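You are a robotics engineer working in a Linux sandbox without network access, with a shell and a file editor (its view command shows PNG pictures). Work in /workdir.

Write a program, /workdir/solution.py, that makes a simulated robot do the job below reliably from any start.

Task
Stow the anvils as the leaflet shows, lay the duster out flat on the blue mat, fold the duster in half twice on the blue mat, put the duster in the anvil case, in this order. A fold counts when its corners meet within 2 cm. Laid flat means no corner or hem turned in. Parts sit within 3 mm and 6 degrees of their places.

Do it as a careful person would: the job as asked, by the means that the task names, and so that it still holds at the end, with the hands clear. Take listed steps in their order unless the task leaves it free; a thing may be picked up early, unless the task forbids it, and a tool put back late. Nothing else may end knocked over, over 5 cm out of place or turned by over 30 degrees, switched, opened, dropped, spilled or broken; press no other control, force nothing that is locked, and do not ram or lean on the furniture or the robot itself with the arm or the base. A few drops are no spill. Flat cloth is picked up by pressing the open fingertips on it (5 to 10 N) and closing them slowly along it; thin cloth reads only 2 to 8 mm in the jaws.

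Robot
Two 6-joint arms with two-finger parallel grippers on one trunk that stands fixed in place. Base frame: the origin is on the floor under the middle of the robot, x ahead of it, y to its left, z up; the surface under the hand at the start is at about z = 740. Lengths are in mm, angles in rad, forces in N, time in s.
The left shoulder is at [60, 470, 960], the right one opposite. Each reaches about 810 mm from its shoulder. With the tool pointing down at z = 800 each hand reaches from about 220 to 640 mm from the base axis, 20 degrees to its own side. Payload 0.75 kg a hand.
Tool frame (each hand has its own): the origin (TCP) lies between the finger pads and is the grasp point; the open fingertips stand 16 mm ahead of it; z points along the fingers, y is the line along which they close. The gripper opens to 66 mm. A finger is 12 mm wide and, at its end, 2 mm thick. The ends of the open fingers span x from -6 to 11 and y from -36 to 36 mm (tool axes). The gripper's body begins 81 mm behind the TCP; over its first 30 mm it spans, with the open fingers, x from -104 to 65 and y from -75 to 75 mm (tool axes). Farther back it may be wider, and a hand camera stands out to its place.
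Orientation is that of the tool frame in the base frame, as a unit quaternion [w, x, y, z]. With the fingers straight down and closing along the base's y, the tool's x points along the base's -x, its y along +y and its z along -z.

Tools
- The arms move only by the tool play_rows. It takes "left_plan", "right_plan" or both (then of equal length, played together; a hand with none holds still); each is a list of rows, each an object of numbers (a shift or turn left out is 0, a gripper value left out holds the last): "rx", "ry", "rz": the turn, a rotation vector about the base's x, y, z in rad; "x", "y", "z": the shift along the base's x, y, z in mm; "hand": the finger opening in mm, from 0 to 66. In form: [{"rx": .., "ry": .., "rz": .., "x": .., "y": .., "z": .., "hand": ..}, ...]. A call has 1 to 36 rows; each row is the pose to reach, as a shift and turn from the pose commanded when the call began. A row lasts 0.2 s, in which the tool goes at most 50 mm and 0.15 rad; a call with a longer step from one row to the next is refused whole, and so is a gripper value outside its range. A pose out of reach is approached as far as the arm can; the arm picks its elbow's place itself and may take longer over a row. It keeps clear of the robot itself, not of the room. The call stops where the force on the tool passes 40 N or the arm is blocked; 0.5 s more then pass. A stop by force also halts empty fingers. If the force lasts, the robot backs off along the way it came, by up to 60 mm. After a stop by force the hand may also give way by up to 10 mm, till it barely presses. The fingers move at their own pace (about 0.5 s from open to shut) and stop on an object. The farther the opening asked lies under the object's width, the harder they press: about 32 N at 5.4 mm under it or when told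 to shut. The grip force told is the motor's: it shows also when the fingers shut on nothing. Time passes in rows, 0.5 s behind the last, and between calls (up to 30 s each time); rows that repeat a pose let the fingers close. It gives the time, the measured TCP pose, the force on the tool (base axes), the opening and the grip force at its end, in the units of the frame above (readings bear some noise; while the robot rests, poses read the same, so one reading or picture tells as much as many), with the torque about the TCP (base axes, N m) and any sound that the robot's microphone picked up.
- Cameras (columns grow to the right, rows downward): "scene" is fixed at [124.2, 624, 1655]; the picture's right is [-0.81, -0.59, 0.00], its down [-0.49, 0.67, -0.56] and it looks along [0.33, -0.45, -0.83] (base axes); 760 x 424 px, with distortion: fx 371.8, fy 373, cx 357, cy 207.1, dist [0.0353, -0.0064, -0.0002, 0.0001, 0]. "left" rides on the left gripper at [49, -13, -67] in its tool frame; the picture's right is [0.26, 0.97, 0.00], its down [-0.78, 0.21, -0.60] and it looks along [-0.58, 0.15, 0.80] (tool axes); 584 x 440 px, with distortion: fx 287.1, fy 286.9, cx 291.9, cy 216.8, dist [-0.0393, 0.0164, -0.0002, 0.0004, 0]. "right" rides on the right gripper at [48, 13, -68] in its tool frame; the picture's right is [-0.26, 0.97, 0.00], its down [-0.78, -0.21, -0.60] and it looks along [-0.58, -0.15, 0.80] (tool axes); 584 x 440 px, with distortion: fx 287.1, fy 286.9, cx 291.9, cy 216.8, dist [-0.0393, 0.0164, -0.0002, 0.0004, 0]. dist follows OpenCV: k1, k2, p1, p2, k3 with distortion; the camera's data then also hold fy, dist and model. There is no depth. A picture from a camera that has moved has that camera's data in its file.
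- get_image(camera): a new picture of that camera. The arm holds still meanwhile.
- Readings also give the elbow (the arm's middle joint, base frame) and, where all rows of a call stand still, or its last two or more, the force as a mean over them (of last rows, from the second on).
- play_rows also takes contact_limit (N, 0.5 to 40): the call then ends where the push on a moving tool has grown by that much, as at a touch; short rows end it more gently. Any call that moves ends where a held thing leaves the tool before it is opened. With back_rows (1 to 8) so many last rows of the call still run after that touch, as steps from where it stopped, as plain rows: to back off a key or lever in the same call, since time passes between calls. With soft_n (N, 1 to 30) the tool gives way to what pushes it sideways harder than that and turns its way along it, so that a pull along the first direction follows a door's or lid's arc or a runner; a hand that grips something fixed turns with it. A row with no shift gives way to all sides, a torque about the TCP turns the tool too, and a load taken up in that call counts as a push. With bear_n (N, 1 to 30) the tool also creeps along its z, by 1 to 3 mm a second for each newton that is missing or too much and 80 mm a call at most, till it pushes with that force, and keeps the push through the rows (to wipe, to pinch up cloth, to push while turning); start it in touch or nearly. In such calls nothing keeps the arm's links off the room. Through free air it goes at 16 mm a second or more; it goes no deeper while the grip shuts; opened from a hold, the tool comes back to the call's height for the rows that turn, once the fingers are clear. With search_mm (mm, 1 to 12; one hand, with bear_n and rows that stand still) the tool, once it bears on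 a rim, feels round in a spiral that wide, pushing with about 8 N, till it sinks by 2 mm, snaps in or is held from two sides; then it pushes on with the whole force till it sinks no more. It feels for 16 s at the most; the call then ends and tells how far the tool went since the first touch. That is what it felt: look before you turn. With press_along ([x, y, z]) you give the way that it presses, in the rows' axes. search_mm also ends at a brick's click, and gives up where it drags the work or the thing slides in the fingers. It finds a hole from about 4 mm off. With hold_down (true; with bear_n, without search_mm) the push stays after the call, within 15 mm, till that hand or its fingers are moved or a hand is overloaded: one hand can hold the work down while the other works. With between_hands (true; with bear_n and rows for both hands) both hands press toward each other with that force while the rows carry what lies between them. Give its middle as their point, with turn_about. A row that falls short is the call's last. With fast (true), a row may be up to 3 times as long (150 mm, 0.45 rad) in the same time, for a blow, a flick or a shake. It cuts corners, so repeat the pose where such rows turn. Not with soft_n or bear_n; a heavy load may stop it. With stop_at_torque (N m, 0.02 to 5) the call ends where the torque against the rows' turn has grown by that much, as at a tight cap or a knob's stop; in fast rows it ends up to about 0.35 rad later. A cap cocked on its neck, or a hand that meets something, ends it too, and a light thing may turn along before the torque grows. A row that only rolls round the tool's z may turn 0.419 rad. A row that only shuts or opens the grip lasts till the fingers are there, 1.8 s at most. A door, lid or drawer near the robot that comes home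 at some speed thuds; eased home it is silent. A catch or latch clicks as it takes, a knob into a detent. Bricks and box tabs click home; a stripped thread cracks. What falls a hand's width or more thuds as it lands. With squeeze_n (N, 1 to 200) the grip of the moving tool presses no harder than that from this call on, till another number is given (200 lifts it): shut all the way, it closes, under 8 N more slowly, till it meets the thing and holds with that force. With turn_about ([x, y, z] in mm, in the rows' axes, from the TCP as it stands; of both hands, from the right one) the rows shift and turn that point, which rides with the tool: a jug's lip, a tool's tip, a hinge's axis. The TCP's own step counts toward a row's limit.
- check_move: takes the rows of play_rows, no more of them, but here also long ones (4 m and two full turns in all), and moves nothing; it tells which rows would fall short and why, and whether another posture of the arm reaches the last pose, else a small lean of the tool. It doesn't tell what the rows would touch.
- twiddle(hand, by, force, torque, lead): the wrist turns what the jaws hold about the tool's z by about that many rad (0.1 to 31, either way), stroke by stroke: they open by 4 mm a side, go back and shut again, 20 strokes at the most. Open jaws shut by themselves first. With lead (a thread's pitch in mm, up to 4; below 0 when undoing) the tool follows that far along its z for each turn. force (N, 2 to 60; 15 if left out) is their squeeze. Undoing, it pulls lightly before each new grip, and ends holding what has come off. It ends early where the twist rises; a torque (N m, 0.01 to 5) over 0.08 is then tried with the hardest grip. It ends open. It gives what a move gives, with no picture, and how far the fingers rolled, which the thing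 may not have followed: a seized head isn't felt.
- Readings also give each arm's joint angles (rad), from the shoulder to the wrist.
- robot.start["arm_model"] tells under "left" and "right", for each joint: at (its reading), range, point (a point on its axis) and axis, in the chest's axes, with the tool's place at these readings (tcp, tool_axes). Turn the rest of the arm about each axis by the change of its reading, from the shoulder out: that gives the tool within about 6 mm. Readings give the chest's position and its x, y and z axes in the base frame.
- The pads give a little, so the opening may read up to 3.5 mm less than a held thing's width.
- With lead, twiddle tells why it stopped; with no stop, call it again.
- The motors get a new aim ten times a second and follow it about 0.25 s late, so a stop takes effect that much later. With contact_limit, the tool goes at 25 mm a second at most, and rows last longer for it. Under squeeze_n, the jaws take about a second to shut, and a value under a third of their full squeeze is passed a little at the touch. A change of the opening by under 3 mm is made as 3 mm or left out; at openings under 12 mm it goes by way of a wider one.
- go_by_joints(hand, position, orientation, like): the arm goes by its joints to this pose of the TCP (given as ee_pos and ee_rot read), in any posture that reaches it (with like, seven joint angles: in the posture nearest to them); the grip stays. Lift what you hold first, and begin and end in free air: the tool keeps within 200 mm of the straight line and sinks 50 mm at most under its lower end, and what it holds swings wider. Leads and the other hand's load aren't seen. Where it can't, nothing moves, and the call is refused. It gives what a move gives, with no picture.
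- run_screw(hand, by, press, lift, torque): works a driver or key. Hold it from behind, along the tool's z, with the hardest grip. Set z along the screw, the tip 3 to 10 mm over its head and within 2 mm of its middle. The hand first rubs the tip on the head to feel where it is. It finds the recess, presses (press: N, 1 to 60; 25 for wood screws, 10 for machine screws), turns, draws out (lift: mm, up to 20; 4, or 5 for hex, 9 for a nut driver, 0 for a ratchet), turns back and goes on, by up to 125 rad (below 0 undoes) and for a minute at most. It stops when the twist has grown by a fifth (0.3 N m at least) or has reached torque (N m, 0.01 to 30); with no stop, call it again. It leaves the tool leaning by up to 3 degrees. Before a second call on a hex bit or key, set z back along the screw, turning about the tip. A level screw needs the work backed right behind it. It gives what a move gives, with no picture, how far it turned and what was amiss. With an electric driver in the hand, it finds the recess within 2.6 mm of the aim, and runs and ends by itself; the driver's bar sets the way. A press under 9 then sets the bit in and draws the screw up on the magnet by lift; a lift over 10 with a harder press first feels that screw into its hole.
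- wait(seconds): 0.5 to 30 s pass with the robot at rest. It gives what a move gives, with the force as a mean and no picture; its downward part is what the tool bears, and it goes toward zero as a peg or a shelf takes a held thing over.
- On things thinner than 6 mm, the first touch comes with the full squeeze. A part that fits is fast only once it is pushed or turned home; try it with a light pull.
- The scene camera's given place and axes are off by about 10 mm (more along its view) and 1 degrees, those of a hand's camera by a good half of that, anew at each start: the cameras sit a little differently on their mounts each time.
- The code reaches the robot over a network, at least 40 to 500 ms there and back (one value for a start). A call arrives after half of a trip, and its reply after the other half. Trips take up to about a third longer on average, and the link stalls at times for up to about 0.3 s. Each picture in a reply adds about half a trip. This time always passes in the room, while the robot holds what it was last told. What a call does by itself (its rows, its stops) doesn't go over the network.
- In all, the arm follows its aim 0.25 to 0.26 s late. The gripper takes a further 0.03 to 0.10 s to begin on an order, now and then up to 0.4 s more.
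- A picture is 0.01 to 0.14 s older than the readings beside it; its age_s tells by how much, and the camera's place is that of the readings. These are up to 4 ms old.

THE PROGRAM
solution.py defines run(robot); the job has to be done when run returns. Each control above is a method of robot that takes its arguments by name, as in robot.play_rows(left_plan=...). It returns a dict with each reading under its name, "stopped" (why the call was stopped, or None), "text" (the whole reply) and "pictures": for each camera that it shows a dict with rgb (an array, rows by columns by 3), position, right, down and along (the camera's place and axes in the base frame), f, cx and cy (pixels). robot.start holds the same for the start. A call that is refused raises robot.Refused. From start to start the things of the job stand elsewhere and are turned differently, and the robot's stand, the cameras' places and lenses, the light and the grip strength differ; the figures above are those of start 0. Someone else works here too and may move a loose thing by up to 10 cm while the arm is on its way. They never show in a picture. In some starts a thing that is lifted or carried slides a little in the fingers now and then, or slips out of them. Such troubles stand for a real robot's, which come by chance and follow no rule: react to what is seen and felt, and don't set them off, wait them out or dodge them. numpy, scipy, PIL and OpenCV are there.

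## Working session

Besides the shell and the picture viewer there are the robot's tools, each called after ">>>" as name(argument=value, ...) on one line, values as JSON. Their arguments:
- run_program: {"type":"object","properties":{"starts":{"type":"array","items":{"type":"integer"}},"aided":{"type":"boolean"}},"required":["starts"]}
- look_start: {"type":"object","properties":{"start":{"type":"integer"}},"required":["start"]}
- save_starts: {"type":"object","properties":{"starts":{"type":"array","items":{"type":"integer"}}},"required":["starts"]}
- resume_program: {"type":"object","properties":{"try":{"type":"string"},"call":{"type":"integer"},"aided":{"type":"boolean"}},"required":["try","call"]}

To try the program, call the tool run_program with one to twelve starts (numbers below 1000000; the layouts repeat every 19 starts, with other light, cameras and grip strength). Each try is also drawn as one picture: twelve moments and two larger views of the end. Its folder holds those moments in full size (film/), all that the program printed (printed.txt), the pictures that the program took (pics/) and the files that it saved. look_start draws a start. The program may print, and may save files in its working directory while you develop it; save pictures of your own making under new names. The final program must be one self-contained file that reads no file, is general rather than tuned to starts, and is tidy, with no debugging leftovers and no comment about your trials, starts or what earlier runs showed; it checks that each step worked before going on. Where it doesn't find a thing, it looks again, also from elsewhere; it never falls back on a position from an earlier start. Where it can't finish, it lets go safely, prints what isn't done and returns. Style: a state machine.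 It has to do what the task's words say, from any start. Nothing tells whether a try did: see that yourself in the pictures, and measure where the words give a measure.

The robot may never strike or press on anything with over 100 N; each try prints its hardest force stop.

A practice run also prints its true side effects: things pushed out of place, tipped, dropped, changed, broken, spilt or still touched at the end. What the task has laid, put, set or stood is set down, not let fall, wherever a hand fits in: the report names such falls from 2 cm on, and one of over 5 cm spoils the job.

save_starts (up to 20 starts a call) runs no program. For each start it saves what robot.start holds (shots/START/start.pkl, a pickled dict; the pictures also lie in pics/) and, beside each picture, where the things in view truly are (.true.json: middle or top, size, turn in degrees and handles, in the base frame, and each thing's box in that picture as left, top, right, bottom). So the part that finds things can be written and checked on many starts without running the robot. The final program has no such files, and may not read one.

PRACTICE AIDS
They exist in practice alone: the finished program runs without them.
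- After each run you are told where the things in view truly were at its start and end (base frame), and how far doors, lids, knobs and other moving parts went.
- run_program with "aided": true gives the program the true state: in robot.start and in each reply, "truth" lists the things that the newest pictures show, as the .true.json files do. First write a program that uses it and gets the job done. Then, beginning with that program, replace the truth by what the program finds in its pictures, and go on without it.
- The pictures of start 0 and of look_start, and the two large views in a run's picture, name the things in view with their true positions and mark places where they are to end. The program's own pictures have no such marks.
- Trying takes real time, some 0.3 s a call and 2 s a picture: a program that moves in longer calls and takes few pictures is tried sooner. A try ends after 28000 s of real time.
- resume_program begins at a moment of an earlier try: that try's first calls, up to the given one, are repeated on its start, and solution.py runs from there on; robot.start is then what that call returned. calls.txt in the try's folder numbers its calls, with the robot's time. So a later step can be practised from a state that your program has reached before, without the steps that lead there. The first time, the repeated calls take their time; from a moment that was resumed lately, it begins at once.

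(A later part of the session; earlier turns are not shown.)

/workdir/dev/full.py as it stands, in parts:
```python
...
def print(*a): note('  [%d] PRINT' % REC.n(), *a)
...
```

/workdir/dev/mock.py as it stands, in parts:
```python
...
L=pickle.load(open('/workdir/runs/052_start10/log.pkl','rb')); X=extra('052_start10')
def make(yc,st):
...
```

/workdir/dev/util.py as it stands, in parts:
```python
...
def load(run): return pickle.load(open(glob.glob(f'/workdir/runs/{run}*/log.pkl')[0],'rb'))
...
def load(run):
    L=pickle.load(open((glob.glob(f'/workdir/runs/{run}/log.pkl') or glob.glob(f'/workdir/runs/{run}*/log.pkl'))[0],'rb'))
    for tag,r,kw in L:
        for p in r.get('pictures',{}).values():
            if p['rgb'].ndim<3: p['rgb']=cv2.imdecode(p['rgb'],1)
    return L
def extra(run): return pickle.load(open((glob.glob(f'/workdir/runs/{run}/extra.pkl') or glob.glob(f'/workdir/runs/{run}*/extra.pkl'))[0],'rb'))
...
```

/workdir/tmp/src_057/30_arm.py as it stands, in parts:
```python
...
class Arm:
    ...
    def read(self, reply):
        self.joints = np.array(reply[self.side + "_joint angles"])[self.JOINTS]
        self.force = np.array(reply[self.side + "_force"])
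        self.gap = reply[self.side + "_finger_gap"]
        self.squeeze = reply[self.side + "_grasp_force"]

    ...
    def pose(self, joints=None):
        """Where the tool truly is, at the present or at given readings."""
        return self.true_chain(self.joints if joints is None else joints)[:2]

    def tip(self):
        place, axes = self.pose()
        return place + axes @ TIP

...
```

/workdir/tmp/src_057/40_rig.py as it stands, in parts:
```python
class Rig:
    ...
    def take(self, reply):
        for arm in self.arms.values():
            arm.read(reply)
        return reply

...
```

View /workdir/tmp/a.png

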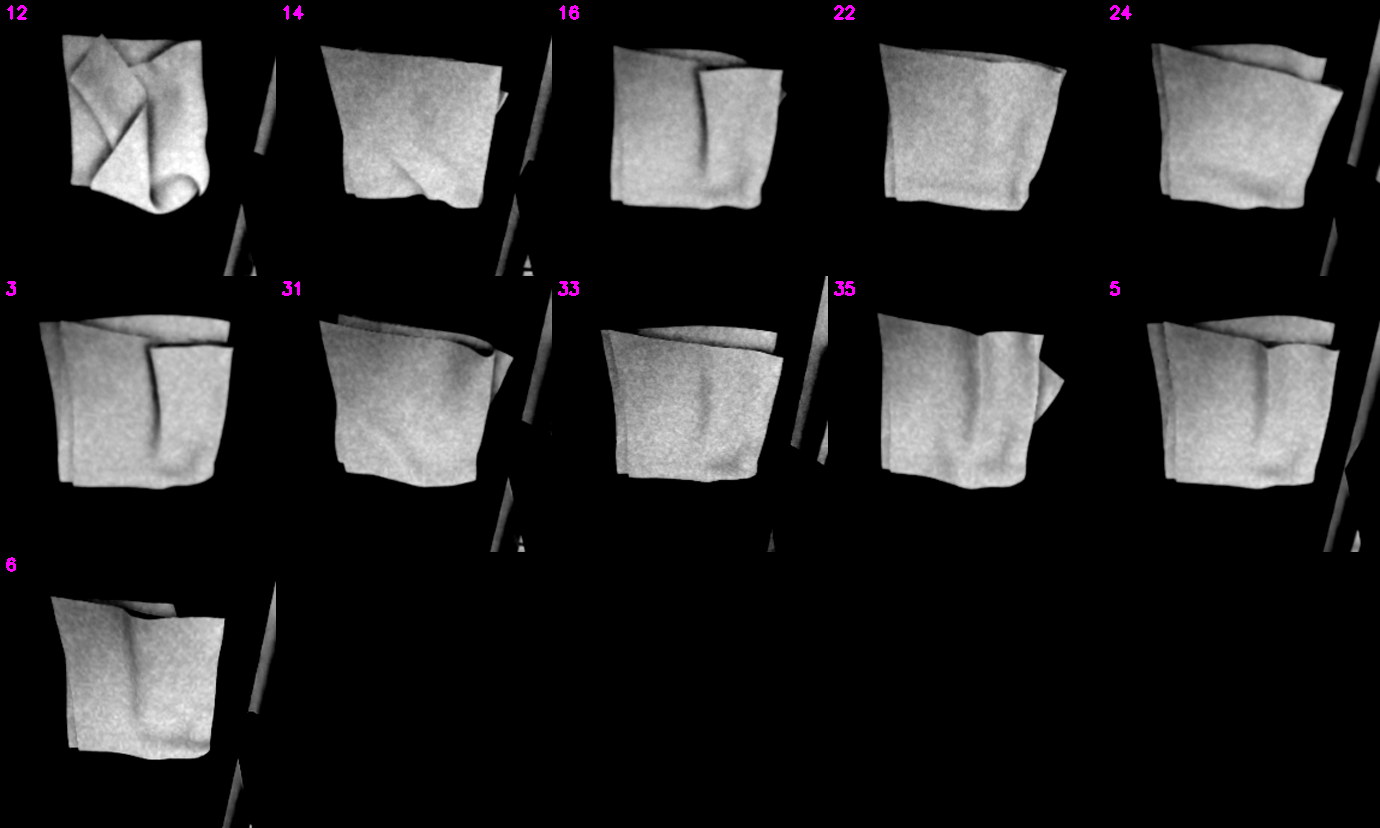

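```bash
cd /workdir && cat > dev/g1.py <<'E'
import sys; sys.path.insert(0,'/workdir/dev')
from mock import *
import re
for d in sorted(sum([glob.glob(f'runs/{a}*') for a in sys.argv[2:]],[])):
    r=d[5:]; L=pickle.load(open(d+'/log.pkl','rb')); X=extra(r); tr=open(d+'/trace.txt').read()
    two=sys.argv[1]=='f'; key='check_first' if two else 'check_second'; nxt='check_second' if two else 'check_stowed'
    ks=[k for k in X if str(k).startswith('truth:'+key)]; ke=[k for k in X if str(k).startswith('truth:'+nxt)]
    if not ke: continue
    n0,n1=int(ks[-1].split('@')[1]),int(ke[0].split('@')[1]); T0,T1=X[ks[-1]][1],X[ke[0]][1]
    hand=lambda n:L[n][2].get('left_plan',[{}])[-1].get('hand')
    e=[n for n in range(n0,n1) if hand(n)==0][0]; m=max(k for k in X if isinstance(k,int) and k<e); b=[n for n in range(m,e) if hand(n)][0]
    rig,_=make(0,X[m]['state']); out={}
    for n in range(b-1,e+1):
        rig.take(L[n][1])
        for s in (('right','left') if two else ('left',)):
            a=rig.arms[s]; y=a.pose()[1][:,1]; w=np.array([1,0,0]) if two else np.array([0,-1,0]); y=y*np.sign(y@w); out.setdefault(s,[]).append((a.tip()+y*a.gap/2)@w)
    txt=r[1:3]+'_'+r[9:]
    for s,v in out.items(): txt+=' %s F%d '%(s[0],L[b-1][1][s+'_force'][2])+' '.join('%d'%round(x-v[0]) for x in v[1:])+' g%.0f'%rig.arms[s].gap
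    if two: print(txt,'| biteA %.0f'%(out['right'][0]-T0[3,0]),'dC %.0f'%((T1[1]-T1[2])-(T0[1]-T0[2]))[0],'D-A %.0f'%(T1[0]-T1[3])[0])
    else: print(txt,'| d CDA',*(((T1-T1[2])-(T0-T0[2]))[[1,0,3],:2].round().astype(int)))
E
python dev/g1.py f 055 056 057; python dev/g1.py s 055 056 057
```

```text
55_0 r F7 4 5 2 2 -2 g3 l F6 3 3 0 2 1 g4 | biteA 34 dC -1 D-A 18
55_10 r F8 4 3 2 -2 -3 g4 l F6 1 2 1 -2 0 g4 | biteA 33 dC -1 D-A 35
55_12 r F6 2 3 1 0 -3 g4 l F6 4 5 3 4 3 g8 | biteA 36 dC -4 D-A 16
55_16 r F6 4 5 2 1 0 g4 l F6 1 2 -1 -2 0 g4 | biteA 33 dC -0 D-A 12
55_18 r F7 2 4 3 0 -2 g4 l F6 0 0 2 -1 -5 g4 | biteA 34 dC -0 D-A 18
55_22 r F7 -1 0 1 1 0 g9 l F10 1 2 1 -1 -4 g4 | biteA 37 dC 0 D-A 16
55_29 r F6 3 3 1 -2 -2 g2 l F7 6 7 6 5 3 g3 | biteA 20 dC -4 D-A 23
55_3 r F9 1 4 1 1 -2 g3 l F7 1 3 1 -1 -3 g4 | biteA 32 dC -2 D-A 16
55_41 r F7 -1 0 2 0 -5 g3 l F7 2 1 -1 -1 -1 g3 | biteA 35 dC 0 D-A 40
55_0 l F10 0 6 1 -1 6 3 g7 | d CDA [ 5 15] [ 8 21] [13 19]
55_10 l F7 -2 0 6 3 3 2 g7 | d CDA [-3  2] [-3 -7] [-4 -6]
55_12 l F9 -3 -5 -5 1 16 10 g3 | d CDA [0 2] [ 3 -3] [0 2]
55_16 l F6 -2 -4 10 5 2 4 g4 | d CDA [4 5] [9 2] [7 4]
55_18 l F6 -2 0 7 5 1 1 g8 | d CDA [5 9] [18 15] [20 15]
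55_22 l F8 0 0 0 3 3 3 g5 | d CDA [ 4 10] [ 6 11] [4 8]
55_29 l F6 -3 -4 -1 0 0 4 g4 | d CDA [-2 21] [-3  7] [-3 16]
55_3 l F7 0 4 1 4 -2 0 g5 | d CDA [ 1 11] [11 11] [6 8]
55_41 l F9 4 2 3 2 2 2 g5 | d CDA [0 6] [1 3] [4 2]
56_10 l F9 0 -1 4 0 -2 7 g3 | d CDA [0 7] [2 3] [ 7 16]
56_12 l F6 -3 -5 12 8 0 -4 g3 | d CDA [5 8] [9 7] [1 2]
56_3 l F6 8 3 1 3 0 2 g3 | d CDA [ 1 15] [ 5 14] [ 3 10]
56_48 l F6 1 1 1 5 3 2 g4 | d CDA [4 9] [7 4] [3 5]
56_69 l F7 -2 -1 4 0 2 4 g3 | d CDA [6 5] [6 5] [1 0]
57_0 l F6 2 3 4 -1 1 3 g3 | d CDA [0 2] [-1 12] [ 0 13]
57_1 l F7 -4 -3 -4 3 3 3 g4 | d CDA [ 2 10] [2 1] [4 2]
57_11 l F8 0 9 2 2 2 5 g3 | d CDA [ 7 15] [15 20] [16 21]
57_14 l F6 -3 -4 0 0 2 7 g3 | d CDA [0 3] [1 0] [0 5]
57_15 l F8 -3 -3 3 -1 7 2 g5 | d CDA [-1  1] [18 -5] [14 -7]
57_17 l F6 0 -1 -5 1 1 1 g6 | d CDA [7 0] [ -6 -10] [ 7 -2]
57_2 l F7 1 0 2 0 4 2 g8 | d CDA [11 10] [10  6] [ 8 12]
57_4 l F6 -2 -3 3 0 0 2 g3 | d CDA [ 0 -3] [  1 -10] [-1 -3]
57_5 l F8 -3 -3 1 2 2 1 g6 | d CDA [3 6] [2 4] [10 21]
57_6 l F8 -3 -3 6 5 3 0 g3 | d CDA [-1  1] [ 0 -2] [1 1]
57_8 l F6 -3 -3 -4 12 6 3 g7 | d CDA [1 4] [ 3 -2] [ 2 -4]
57_9 l F6 0 -1 2 5 3 1 g3 | d CDA [3 8] [4 1] [8 8]Traceback (most recent call last):
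  File "/workdir/dev/g1.py", line 11, in <module>
    e=[n for n in range(n0,n1) if hand(n)==0][0]; m=max(k for k in X if isinstance(k,int) and k<e); b=[n for n in range(m,e) if hand(n)][0]
      ~~~~~~~~~~~~~~~~~~~~~~~~~~~~~~~~~~~~~~~^^^
IndexError: list index out of range
```

```bash
cd /workdir; wc -l src/*.py; cat src/60_duster.py
```

```text
  159 src/10_head.py
  265 src/20_view.py
   59 src/25_outline.py
  154 src/27_anvil.py
  292 src/30_arm.py
  222 src/40_rig.py
  308 src/50_anvilwork.py
  115 src/55_tow.py
  435 src/60_duster.py
   67 src/70_job.py
 2076 total
def pinch_hold(arm, point, across, facing, tilt=0.0, lean=0.0):
    """A hold that closes along across, with both tips on the cloth, tilted as far as reach needs.

    Of the two ways to turn the hand it takes the one nearer to the heading facing. With lean,
    the finger ahead along across stands higher than the other.
    """
    yaw = facing + wrap(heading(across) + np.pi / 2 - facing, np.pi)
    options = [(each, 0.0) for each in np.arange(tilt, 34 * DEG, DEG)]
    options += [(34 * DEG, share) for share in np.linspace(0, 1, 21)]
    for each, share in options:
        axes = turn(np.cross(across, UP) * lean) @ tool_axes(yaw, each)
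        axes = turn(UP * share * wrap(arm.bearing(point) - yaw)) @ axes
        if arm.spare(point, axes) > 0 or tilt < 0:
            break
    return point, axes


def fold_line(firsts, seconds):
    """A point on the line that best mirrors some corners onto others, and the way across it."""
    firsts, seconds = np.array(firsts), np.array(seconds)
    middle = (firsts + seconds).mean(axis=0) / 2

    def miss(across):
        return (length(firsts - 2 * np.outer((firsts - middle) @ across, across) - seconds) ** 2).sum()

    angles = heading((seconds - firsts).sum(axis=0)) + np.linspace(-0.1, 0.1, 81)
    return middle, min(map(toward, angles), key=miss)


class Bite:
    """A hold on an edge of several layers: one finger pins them, the other sweeps in over the mat."""

    def __init__(self, point, axes, outward, thickness):
        self.point, self.axes, self.thickness = point, axes, thickness
        self.outward = axes[:, 1] * np.sign(axes[:, 1] @ outward)

    def hold(self, gap, lead=0.0):
        gap = max(gap, 3)
        lean = turn(np.cross(UP, self.outward) * self.thickness / max(gap, 17))
        return self.point + self.outward * (gap - lead) - lean @ self.outward * gap / 2, lean @ self.axes


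class DusterStates:
    """The states that lay out, fold and stow the duster. Each returns the next state."""

    def __init__(self, rig, then):
        self.rig, self.then = rig, then
        self.left, self.right = (rig.arms[side] for side in SIDES)
        self.places = rig.calibration
        mat = self.places.mat
        # Off the robot's middle, where one arm can reach past the other.
        self.goal = np.array([mat[0] - 47, np.copysign(np.clip(abs(mat[1]), 70, 90), mat[1]), 0.0])
        self.towing = Towing(self.places, self.goal)
        self.middle = to_base(mat, (-20, -MAT_HALF - 60, MAT_TOP))
        self.outline = None
        self.stage = self.check_flat
        self.smoothed, self.squarings = [], 0
        self.holds = {}

    # Looking.

    def survey(self, z=MAT_TOP + 1, height=313.0):
        """Look at the duster from as many places as it takes to see all of its outline."""
        arm, other = (self.left, self.right) if self.middle[1] > -30 else (self.right, self.left)
        self.rig.park(other)
        outline, targets = Outline(self.places.mat, z), [self.middle]
        elsewhere = [to_base(self.places.mat, (0, y, z)) for y in (-300, 0, 150 * arm.sign)]
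        for _ in range(6):
            point = at_height(targets[-1] + (-0.39 * height, 10 * arm.sign, 0), MAT_TOP + height)
            point[:2] = np.clip(point[0], 270, 480), arm.sign * max(arm.sign * point[1], -40)
            self.rig.reach({arm: (point, tool_axes(-0.26 * arm.sign, -0.06))}, OPEN)
            outline.add(self.rig.look(arm))
            unseen = outline.points[outline.hidden] if outline.area > 4000 else np.array(elsewhere)
            if not len(unseen):
                break
            targets.append(unseen[cdist(unseen, targets).min(axis=1).argmax()])
        if outline.area < 4000:
            raise GiveUp("the duster is nowhere to be seen")
        self.outline, self.middle = outline, outline.middle()
        return outline.corners()

    def glance(self, arm, z=MAT_TOP + 1):
        """The part of the outline that a hand sees from just above its hold."""
        outline = Outline(self.places.mat, z).add(self.rig.look(arm))
        if outline.area < 1000:
            raise Hitch("the duster is not under the hand")
        return outline

    def place(self):
        """The open duster's x, y and yaw, from its left hem."""
        far, near = self.outline.corners()[:2]
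        along = level(far - near)
        return np.r_[((far + near) / 2 + np.cross(along, UP) * CLOTH / 2)[:2], heading(along)]

    # Moving.

    def stroke(self, arm, start, end, force=4.5, step=10.0):
        """Slide the top layer under the shut fingertips; the hand is led on by as much as it trails."""
        start, shift = at_height(start, MAT_TOP), at_height(end - start, 0)
        trailing = -6 * DEG if arm.distance(end) > arm.distance(start) else 6 * DEG
        holds = {arm: (start, tool_axes(arm.bearing(start) - 0.3 * arm.sign, trailing))}
        self.rig.park(self.left if arm is self.right else self.right)
        self.rig.reach(moved(holds, UP * 50), 0)
        self.rig.touch(holds, force)
        end, led, lack = arm.tip() + shift, holds, shift
        for _ in range(3):
            self.rig.carry(led, moved(led, lack), step=step)
            led, lack = moved(led, lack), at_height(end - arm.tip(), 0)
            if length(lack) < step / 3:
                break
        self.rig.lift(moved(holds, shift + UP * 50), step=20)

    def pinch(self, holds, lift):
        """Press the open fingertips on the cloth, shut and lift them; harder where they get nothing."""
        rig, gap = self.rig, max(arm.gap for arm in holds)
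        self.holds = empty = holds
        for force in (5.0, 7.5, 10.0):
            with suppress(Slip):
                rig.touch(empty, force)
                rig.grip(empty, [0, 0])
                if not self.empty_holds():
                    rig.lift(moved(holds, lift))
            empty = self.empty_holds()
            if not empty:
                return moved(holds, lift)
            rig.grip(empty, [gap])
        raise Hitch("the fingers get no hold on the duster")

    def gather(self, bites, force):
        """Press down on bites, by arm, and shut the fingers so that the inner ones stay put.

        The mat's friction holds a hand back, so it is led by as much as it is found to trail.
        """
        rig, gap = self.rig, max(arm.gap for arm in bites)
        self.holds = {arm: bite.hold(gap) for arm, bite in bites.items()}
        rig.touch(self.holds, force)
        leads, presses = dict.fromkeys(bites, 5.0), {arm: arm.press for arm in bites}
        for rows in (1, *[2] * 9):
            gaps = [each * (each > 9) for each in gap - 4 * np.arange(1, rows + 1)]
            try:
                self.work_fingers(bites, gaps, leads)
                gap = gaps[-1]
            except Slip:
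                gap = max(arm.gap for arm in bites)
            if not gap:
                break
            for arm, bite in bites.items():
                leads[arm] += (arm.tip() - bite.hold(arm.gap, V.get('bias', 1.0))[0]) @ bite.outward
                arm.press = presses[arm]
        rig.wait(0.5)
        self.take_hold({arm: bite.hold(0) for arm, bite in bites.items()})

    def work_fingers(self, bites, gaps, leads):
        poses = {arm: [arm.tip_pose(*bites[arm].hold(gap, leads[arm])) for gap in gaps] for arm in bites}
        self.rig.follow(poses, gaps)

    def unroll(self, holds, way, gap):
        """Open the fingers only toward a way, so that the gathered cloth springs out that way."""
        bites = {arm: Bite(*hold, way, 0.0) for arm, hold in holds.items()}
        self.holds = {}
        self.work_fingers(bites, np.linspace(16, gap, 4), Counter())
        self.rig.rise(bites, 42 - V.get('land', 10))

    def spread(self, holds, way):
        """Pin the cloth with one finger, and with the other brush down the hem that lies along a way."""
        bites = {arm: Bite(*hold, way, -2.5) for arm, hold in holds.items()}
        pins = {arm: bite.hold(12) for arm, bite in bites.items()}
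        self.rig.line({arm: arm.tip_pose(*pin) for arm, pin in moved(pins, UP * 36).items()}, 12, step=12)
        self.rig.touch(pins, 3.0)
        rows = [(19, 0, -2.5), (26, 0, -1), (32, 0, 0), (32, 0, 0), (25, 2, 0), (18, 4, 0), (12, 5, 0), (12, 5, 0)] * V.get('crimp', 1)
        rows += [(gap, 5, -2.5) for gap in range(20, 61, 8)]
        poses = {arm: [arm.tip_pose(*Bite(point + by * way, axes, way, thick).hold(gap)) for gap, by, thick in rows] for arm, (point, axes) in holds.items()}
        self.rig.follow(poses, [row[0] for row in rows])
        self.rig.rise(bites, 70)

    def empty_holds(self):
        return {arm: hold for arm, hold in self.holds.items() if arm.gap < 0.8 or arm.squeeze < 1.5}

    def take_hold(self, holds):
        self.holds = holds
        for arm in holds:
            arm.press = 0.0
        self.check_hold()

    def check_hold(self):
        if self.empty_holds():
            raise Hitch("the fingers hold no cloth")

    def release(self, gap=40.0):
        arms, self.holds = list(self.holds), {}
        self.rig.grip(arms, [gap])
        self.rig.rise(arms, 60)

    def drape(self, start, end, way, sweep):
        """Lift the held line till both halves hang, and sweep it along a way down to a point.

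        Each stage of the sweep is how far back, how high and how far trailing the fingers are.
        """
        first, second = (point for point, _ in start.values())
        swing = turn(UP * wrap(heading(way) + np.pi / 2 - heading(first - second), np.pi))

        def stage(back, height, trail):
            middle = at_height(end, MAT_TOP + height) - way * back
            lean = turn(np.cross(UP, way) * trail * DEG)
            return self.rig.apart({
                arm: (middle + swing @ (point - (first + second) / 2), lean @ swing @ axes)
                for arm, (point, axes) in start.items()
            })  # fmt: skip

        stages = [stage(*each) for each in sweep]
        self.rig.carry(start, self.rig.apart(moved(start, UP * (MAT_TOP + 140 - first[2]))), stages[0])
        self.rig.wait(1.0)
        self.check_hold()
        self.rig.carry(*stages, step=12)
        self.middle = at_height(end - way * CLOTH / 4, MAT_TOP)
        self.release()

    def let_go(self):
        """Lay back what is held after a hitch; returns the state to go on with."""
        holds, self.holds = self.holds, {}
        with suppress(Hitch):
            if any(arm.gap > 0.8 for arm in holds):
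                self.rig.lift(moved(holds, UP * 8))
        for arm in sorted((self.left, self.right), key=lambda arm: -arm.tip()[0]):
            with suppress(Hitch):
                if arm in holds:
                    self.rig.grip(holds, [40])
            if arm.tip()[2] < WALL_TOP + 20:
                self.rig.rise([arm], 60)
        return self.stage

    # Laying it flat.

    def lift_corner(self):
        """Carry the near left corner over the mat's edge, so that the hem follows at a slant."""
        arm, (far, near) = self.right, self.outline.corners()[:2]
        along = level(far - near)
        inward = unit(along + np.cross(along, UP))
        shift = (75 - to_own(self.places.mat, near)[1] - MAT_HALF) * np.array([-0.4, 1, 0])
        shift[0] = max(shift[0], -160 - to_own(self.places.mat, near)[0])

        def hold(corner):
            point = at_height(corner + 20 * inward, BENCH + 1)
            return {arm: pinch_hold(arm, point, along, arm.bearing(point))}

        self.rig.reach(moved(hold(near), UP * 60), 36)
        holds = hold(self.glance(arm).corner(-inward))
        lifted = self.pinch(holds, np.array([0, 10, 40]))
        path = 0.6 * shift + UP * 40, shift + UP * 8
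        self.rig.carry(lifted, *(moved(holds, by) for by in path), step=10)
        self.release(46)
        self.middle = self.middle + shift / 2
        return self.check_flat

    def check_flat(self):
        corners, place = self.survey(), self.place()
        off = (place[:2] - self.goal[:2]) * (1, np.sign(self.goal[1]))
        there = length(off) < 18 and off[0] - off[1] < 14 and abs(place[2]) < 4 * DEG
        there &= self.places.mat_depth(corners).min() > 0
        short = CLOTH - length(corners[:2] - corners[2:]).min() / np.sqrt(2)
        on_bench = to_own(self.places.mat, corners)[:, 1].min() > BENCH_RIGHT + 20
        if on_bench and short > min(8 + 0.7 * len(self.smoothed), 11.5) and self.plan_smoothing():
            return self.smooth_duster
        return self.fold_once if there and short < 11.5 else self.tow_duster

    def tow_duster(self):
        place = self.place()
        stroke = self.towing.first_stroke(place, self.outline)
        if stroke is None:
            return self.lift_corner
        self.stroke(*stroke)
        self.middle = at_height(place + 0.8 * (stroke[2] - stroke[1]), MAT_TOP)
        return self.check_flat

    def plan_smoothing(self):
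        """A corner by which to draw out the shorter diagonal, and the stroke; not the last one again."""
        corners, options = self.outline.corners(), []
        shorter = length(corners[:2] - corners[2:]).argmin()
        for index, arm in product({shorter, shorter + 2} - set(self.smoothed[-1:]), self.rig.arms.values()):
            span = corners[index] - corners[index - 2]
            start = corners[index] - 26 * level(span)
            end = start + level(span) * min(1.5 * (CLOTH * np.sqrt(2) - length(span)) + 12, 90)
            inside = self.places.mat_depth(np.array([start, end])).min()
            if inside > 5 and arm.distance(end) < np.clip(arm.distance(start), 600, 700):
                options.append((inside - arm.distance(end), index, (arm, start, end)))
        return options and max(options, key=lambda option: option[0])[1:]

    def smooth_duster(self):
        corner, stroke = self.plan_smoothing()
        self.smoothed.append(corner)
        self.stroke(*stroke, step=7)
        return self.check_flat

    # Folding it.

    def fold_once(self):
        far_left, near_left, near_right, far_right = self.outline.corners()
        near, far = (self.right, self.left) if self.goal[1] > 0 else (self.left, self.right)
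        middle, across = fold_line([far_right, near_right], [far_left, near_left])
        along, middle = np.cross(across, UP), at_height(middle, MAT_TOP)
        holds = {far: pinch_hold(far, middle + 124 * along, across, 0.0)}

        def ease(hold):
            readings = self.rig.readings(holds | {near: hold})
            points, radii = near.body(readings[near], 36)
            to_platform = (box_distance(points, *PLATFORM) - radii).min()
            return min(self.rig.room(readings, 4.0, as_read=True) - 32, 1.3 * to_platform)

        tilts = np.arange(8, 33, 3) * DEG
        holds[near] = max((pinch_hold(near, middle - 122 * along + across, across, 0.0, tilt) for tilt in tilts), key=ease)
        self.rig.reach(moved(holds, UP * 60), 36)
        if not 8 < self.glance(far).depth(holds[far][0]) < 40:
            raise Hitch("the duster has moved")
        end = np.array([self.goal[0] + 6, 95 if self.goal[1] > 0 else min(0, self.places.mat[1] + 112), 0])
        sweep = (165, 146, 0), (135, 116, 0), (85, 72, 0), (35, 30, 0), (0, 9, 0)
        self.drape(self.pinch(holds, UP * 40), end, toward(np.pi / 2), sweep)
        self.stage = self.check_first_fold
        return self.stage

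    def crease(self):
        """The x, y and yaw of the middle of the first crease."""
        ahead = toward(self.outline.yaw())
        near, far = (self.outline.edge(self.middle + by * ahead, np.cross(UP, ahead)) for by in (-80, 80))
        return np.r_[(near + far)[:2] / 2, heading(far - near)]

    def plan_squaring(self):
        """Where and how far to slide the top layer, if it overhangs or lies askew on the bottom one."""
        crease = self.crease()
        points = to_own(crease, self.outline.points)
        hem = points[points[:, 1] < -75]
        corner = hem[(hem @ [1, -0.2, 0]).argmax()]
        askew = np.ptp(hem[:, 0]) - CLOTH + 2
        # A fresh crease stands up, which leaves the top layer overhanging along the whole hem.
        near = 7.0 * (self.squarings == 0)
        far = min(corner[1] + CLOTH / 2, near + 4 + 3 * askew) - 4 * (self.squarings > 0)
        if near or (far > 10 and askew > 3):
            far = max(far, near)
            lever = 79 * (far - near) / (far + near)
            shift = (far + near) / 2 * (1 + (lever / Towing.GYRATION) ** 2)
            return to_base(crease, (lever, -40, 0)), shift * toward(crease[2] + np.pi / 2)
        if askew > 4:
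            return to_base(crease, corner + (-22 - askew, 25, 0)), askew * toward(crease[2])
        return None

    def check_first_fold(self):
        self.survey(MAT_TOP + 2)
        return self.square_fold if self.squarings < 3 and self.plan_squaring() else self.fold_twice

    def square_fold(self):
        start, shift = self.plan_squaring()
        self.squarings += 1
        arm = min((self.left, self.right), key=lambda arm: arm.distance(start))
        self.stroke(arm, start, start + shift, force=3.0, step=6)
        return self.check_first_fold

    def fold_twice(self):
        """Take both layers of the near end, beside its crease and its hem, and lay it on the far end."""
        rig, crease, deep = self.rig, self.crease(), V.get('bite', 35)
        ahead, gap = toward(crease[2]), deep + 8
        lanes = {self.left: to_base(crease, (0, -21, 0)), self.right: to_base(crease, (0, -118, 0))}
        spots = {arm: self.outline.edge(lane, -ahead) for arm, lane in lanes.items()}

        def bite(arm, edge):
            point = at_height(edge + deep * ahead, MAT_TOP)
            _, axes = pinch_hold(arm, point, ahead, -np.pi / 2 * arm.sign, 33 * DEG)
            return Bite(point, axes, -ahead, V.get('thin', 1.4))

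        rig.reach(moved({arm: bite(arm, spot).hold(gap) for arm, spot in spots.items()}, UP * 45), gap)
        edges = {arm: self.glance(arm).edge(spot, -ahead) for arm, spot in spots.items()}
        if max(length(edges[arm] - spots[arm]) for arm in spots) > 12:
            raise Hitch("the duster has moved")
        bites = {arm: bite(arm, edge) for arm, edge in edges.items()}
        self.gather(bites, V.get('force', 3.5))

        def stage(share, height):
            shift = ahead * share * (CLOTH - 2 * deep + V.get('past', -5)) + UP * height
            return rig.apart({arm: (each.point + shift, each.axes) for arm, each in bites.items()})

        arc = (0.1, 33), (0.28, 72), (0.52, 88), (0.74, 68), (0.92, 30), (1, V.get('land', 10))
        stages = [stage(*each) for each in arc]
        rig.lift(stages[0])
        self.check_hold()
        rig.carry(*stages, step=13)
        self.check_hold()
        self.middle = self.middle + ahead * CLOTH / 4
        self.stage = self.check_second_fold
        self.unroll(stages[-1], ahead, V.get('free', 40))
        self.spread(moved(stage(1, 3), -16 * ahead), ahead)
        return self.stage

    def check_second_fold(self):
        self.middle[1] = max(self.middle[1], -25)
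        self.survey(MAT_TOP + 6, 190)
        return self.stow_duster

    # Putting it away.

    def stow_duster(self):
        """Gather the closed left edge against one finger, and draw the duster over the case's wall."""
        arm, rig, case = self.left, self.rig, self.places.case
        yaw, deep, gap = self.outline.yaw(), V.get('deep', 38), V.get('wide', 50)
        outward = toward(yaw + np.pi / 2)
        edge = self.outline.edge(self.middle, outward)
        _, axes = pinch_hold(arm, edge - (deep - 10) * outward, -outward, 0.0)

        def bite(edge):
            return Bite(at_height(edge - deep * outward, MAT_TOP + 1), axes, outward, 5.0)

        rig.park(self.right)
        rig.reach(moved({arm: bite(edge).hold(gap)}, UP * 60), gap)
        closer = self.glance(arm, MAT_TOP + 7).edge(edge, outward)
        if length(closer - edge) > 15:
            raise Hitch("the duster has moved")
        self.gather({arm: bite(closer)}, V.get('press', 3.5))

        axes = tool_axes(case[2], 12 * DEG)
        start, over = to_own(case, closer)[1] - deep, WALL_TOP + 14
        path = [(start + 35, over), (-60, over), (-5, WALL_TOP), (76 - deep, FELT_TOP + 10)]
        bites = [Bite(to_base(case, (-37, y, z)), axes, outward, 5.0) for y, z in path]
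        stages = [{arm: each.hold(0)} for each in bites]
        rig.carry(self.holds, moved(self.holds, UP * 20 + 6 * outward), *stages[:2], step=12)
        self.check_hold()
        rig.carry(*stages[1:], step=12)
        gaps = [14, 20, 26, 32]
        rig.follow({arm: [arm.tip_pose(*bites[-1].hold(gap)) for gap in gaps]}, gaps)
        self.holds, self.stage = {}, self.check_stowed
        rig.rise([arm], 90)
        return self.stage

    def check_stowed(self):
        self.middle = to_base(self.places.case, (-37, 0, FELT_TOP))
        self.survey(FELT_TOP + 6, 190)
        return self.then
```

```bash
cd /workdir; cat src/70_job.py; cat dev/full.py; cat mk.sh; cat tmp/p.py
```

```text
# ---------------------------------------------------------------- the job


class Job:
    """The state machine. A state is a method that does one step and returns the next state."""

    MOST_VISITS, MOST_HITCHES = 24, 10

    def __init__(self, robot):
        self.robot, self.rig = robot, Rig(robot)
        self.anvils = self.duster = self.part = None

    def get_bearings(self):
        """Find the mat and the case, and learn the arms' errors by looking at them."""
        rig, places = self.rig, self.rig.calibration
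        left, right = rig.arms.values()

        def overview(arm, y):
            point = np.array([330, y, 1100])
            rig.take_aim(arm, arm.solve(point, tool_axes(-0.4 * arm.sign, -0.2)))
            view = rig.picture(arm.side)
            places.fit_mount(arm.side, view)
            return view

        for side in SIDES:
            places.fit_mount(side, View(self.robot.start["pictures"][side]))
        from_right = overview(right, -240)
        for y in (220, 100, 340):
            if places.begin(left.side, overview(left, y)):
                break
        else:
            raise GiveUp("the mat and the case are nowhere to be seen")
        places.update(right.side, from_right)
        for arm in (right, left):
            low = np.array([450, places.mat[1] * 0.3 + 120 * arm.sign, 920])
            rig.go({arm: arm.solve(low, tool_axes(-0.1 * arm.sign, 0.15))})
            rig.look(arm)
            rig.park(right)
        self.part = self.anvils = AnvilStates(rig, then=self.turn_to_duster)
        return self.anvils.find_anvil

    def turn_to_duster(self):
        self.part = self.duster = DusterStates(self.rig, then=None)
        return self.duster.check_flat

    def run(self):
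        state, visits, hitches = self.get_bearings, Counter(), 0
        try:
            while state:
                visits[state] += 1
                if visits[state] > self.MOST_VISITS:
                    raise GiveUp(f"the step {state.__name__} doesn't succeed")
                try:
                    state = state()
                except (Hitch, self.robot.Refused) as hitch:
                    print(f"Hitch in {state.__name__}: {hitch}")
                    hitches += 1
                    if hitches > self.MOST_HITCHES or not self.part:
                        raise GiveUp(hitch) from hitch
                    state = self.part.let_go
        except GiveUp as reason:
            print(f"Stopped: {reason}.")
        self.rig.park(*self.rig.arms.values())


def run(robot):
    Job(robot).run()
# dev harness: logs truth around each state; never feeds it to the job
def print(*a): note('  [%d] PRINT' % REC.n(), *a)
def mine(p): return to_base(JOB.rig.calibration.mat, np.array(p, float) - [*REC.things['blue mat']['top'][:2], 0])
def tcorners(): return mine(REC.things['duster']['own_corners'])
def wrap_state(cls, name):
    f = getattr(cls, name)
    def g(self, *a, **k):
        n0 = REC.n()
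        if name.startswith('check_') and cls is DusterStates:
            c = JOB.rig.calibration
            REC.extra['%s@%d' % (name, n0)] = dict(state=c.state.copy(), spread=c.spread.copy(), mounts=dict(c.mounts), holes=list(c.empty_holes), white=dict(JOB.rig.white), middle=self.middle.copy(), name=name,
                arms={s: dict(aim=x.aim, goal=x.goal.copy(), way=x.way.copy(), aim_known=x.aim_known) for s, x in c.arms.items()})
        r = f(self, *a, **k); out = []
        if name.startswith('check_') and cls is DusterStates:
            C = self.outline.corners(); out = [length(C - np.roll(C, 1, 0)).round(), length(C[:2] - C[2:]).round(), '%.1f' % (self.outline.area / 1000), self.middle[:2].round(), '%.0f' % (self.outline.yaw() / DEG)]
            if 'duster' in REC.things:
                T = tcorners(); REC.extra['truth:%s@%d' % (name, n0)] = (C, T)
                if name == 'check_flat': out = [*out[1:], 't%.0f' % (REC.things['duster']['top_z'] - 744)]
                elif name == 'check_first_fold': out = [out[2], 'D-A', (T[0] - T[3])[:2].round(), 'C-B', (T[1] - T[2])[:2].round()]
                else: out = [*out[2:], *(T[[1, 0, 3]] - T[2]).round(), 't%.0f' % (REC.things['duster']['top_z'] - 744), 'MAX %.0f' % cdist(T, T).max()]
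        if out or name in VERBOSE: note('%d' % n0, name.replace('check_', ''), *out, '' if out else getattr(r, '__name__', ''))
        if name == 'check_second_fold' and V.get('pull') and not hasattr(self, 'pulled') and (T[0] - T[3])[0] > 15:
            self.pulled = 1; self.stroke(self.right, T[3] + (-20, 22, 0), T[3] + (-24 + (T[0] - T[3])[0], 19, 0), force=3, step=6); return self.check_second_fold
        if name == 'check_flat' and r != self.fold_once and REC.log[-2][1].get('clock', 0) > globals().get('LATE', 9999): return None
        if name == STOP and r != getattr(self, 'tow_duster', 0) and r != getattr(self, 'smooth_duster', 0): return None
        return r
    g.__name__ = name; setattr(cls, name, g)
VERBOSE = ('right_anvil', 'let_go', 'check_case', 'smooth_duster', 'lift_corner')
V = globals().get('V', {}); STOP = globals().get('STOP'); SKIP = globals().get('SKIP')
for cls in (AnvilStates, DusterStates):
    for name in list(vars(cls)):
        if name.startswith('check_') and name not in ('check_hold', 'check_seats') or name in VERBOSE: wrap_state(cls, name)
_held = AnvilStates.look_at_held
def _held2(self):
    b = self.held; _held(self); a = self.held; t = REC.things.get(a.name + ' anvil'); c = REC.things.get('anvil case')
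    if t:
        w = a.carried(ORIGIN, self.arm.pose()); p = to_base(self.places.case, to_own([*c['centre'][:2], (c['yaw'] + 90) * DEG], t['centre']))
        e = w.place + w.axes[:, 2] * (t['size'][2] / 2 - 24) - p
        if a is b or abs(e).max() > 2.5 or abs(w.lean / DEG - t['tilt']) > 2.5 or t['tilt'] > 2: note('  [%d] held' % REC.n(), a.name, 'kept' if a is b else '', 'change', a.middle - b.middle, 'err', e, 'lean %.0f' % (w.lean / DEG), t['tilt'])
AnvilStates.look_at_held = _held2
def probe(self, tag):
    if self.stage.__name__ == 'check_flat' or list(self.holds) == [self.right]: return
    if len(self.holds) < 2 and tag == 'pinched' or len(self.holds) == 2 and self.right.tip()[2] < 752 and self.right.tip()[0] < 450: return
    REC.get_image(camera='scene'); T = tcorners()
    if len(self.holds) < 2: REC.get_image(camera='left'); note('  ' + tag, '%.1f' % self.left.gap, 'max %.0f' % cdist(T, T).max()); return
    for a in self.holds: JOB.rig.look(a)
    R = self.right.tip()
    if R[0] > 450: note('  flip', *['%.1f/%.0f' % (a.gap, a.squeeze) for a in self.holds], 'DA-R', *(T[[0, 3]] - R).round(), *(['CB-R', *(T[1:3] - R)[:, :2].round()] if R[0] > 450 else []))

_hold = DusterStates.check_hold
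def _hold2(self):
    _hold(self)
    if globals().get('PROBE'): probe(self, 'pinched' if min(a.tip()[2] for a in self.holds) < 770 else 'hangs')
DusterStates.check_hold = _hold2
_stroke = DusterStates.stroke
def _stroke2(self, arm, a, b, **k):
    note('  stroke', arm.side[0], (to_own(self.place(), a) if 'force' not in k else a - self.middle)[:2].round(), '%.0f@%.0f' % (length(b - a), heading(b - a) / DEG)); _stroke(self, arm, a, b, **k)
DusterStates.stroke = _stroke2
Job.MOST_VISITS, Job.MOST_HITCHES = 18, 3
def main(robot):
    global JOB
    R = globals().get('RESUMES')
    if R:
        now = np.r_[robot.start['left_joint angles'], robot.start['right_joint angles'], robot.start['clock'] / 1000]
        key = min(R, key=lambda k: length(R[k]['joints'] - now)); R = R[key]; note(key, V)
        JOB = Job(type('X', (), {'start': R['start']})); JOB.robot = JOB.rig.robot = robot; rig = JOB.rig; c = rig.calibration
        c.state[:] = R['state']; c.spread = R['spread']; c.mounts = R['mounts']; c.empty_holes = R['holes']; rig.white = R['white']; rig.wait(0.5)
        for s, d in R['arms'].items():
            for k, v in d.items(): setattr(rig.arms[s], k, v)
        robot.keep(R['start']); robot.things.update(R['things']); robot.extra['start'] = R['start']
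        def again():
            JOB.turn_to_duster(); d = JOB.duster; d.middle = R['middle']; d.stage = getattr(d, R['name']); return d.stage
        JOB.get_bearings = again
    else:
        JOB = Job(robot)
        K = {0: [484, -240], 1: [490, -375], 2: [557, -354], 3: [546, -207], 4: [493, -366], 5: [427, -396], 6: [524, -404], 7: [468, -336], 8: [537, -457], 9: [445, -344], 10: [520, -275], 11: [440, -310], 12: [481, -409], 13: [540, -427], 14: [553, -424], 15: [437, -294], 16: [484, -308], 17: [494, -379], 18: [464, -344]}
        lay = min(K, key=lambda k: length(np.array(REC.things['duster']['centre'][:2]) - K[k])) if 'duster' in REC.things else -1
        own = {}
        for ks, v in globals().get('VS', {}).items():
            if lay in ks: own.update(v)
        if globals().get('VR'): own.update(VR[int(robot.start['pictures']['scene']['rgb'].sum()) % len(VR)])
        V.update(own); note('layout', lay, *['%s=%s' % kv for kv in own.items()])
        if SKIP: AnvilStates.find_anvil = lambda self: self.then
    JOB.run()
_grip = Rig.grip
def _grip2(self, arms, gaps, **k):
    film = V.get('film') and gaps[-1] == 0 and list(arms) == [self.arms['left']]
    if film: REC.get_image(camera='left'); self.look(self.arms['right'])
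    _grip(self, arms, gaps, **k)
    if gaps[-1] == 0 and JOB.duster and min(a.gap for a in arms) < 0.8: note('  EMPTY', REC.n(), *[a.side for a in arms if a.gap < 0.8])
Rig.grip = _grip2

def tshow(tag):
    REC.get_image(camera='scene'); T = tcorners(); note('  ' + tag, 'CDA-B', *(T[[1, 0, 3]] - T[2]).round(), 'MAX %.0f' % cdist(T, T).max()); return T
if hasattr(DusterStates, 'spread'):
    _spread = DusterStates.spread
    def _spread2(self, *a):
        if globals().get('PROBE'): tshow('freed')
        _spread(self, *a)
    DusterStates.spread = _spread2
#!/bin/bash
cd /workdir; cat src/*.py dev/rec.py "$@" > solution.py
SKIP=1; PROBE=1; LATE=270; V=dict(); VS={(1,4,6,9,14,0):dict(land=22),(9,0):dict(crimp=0)}
```

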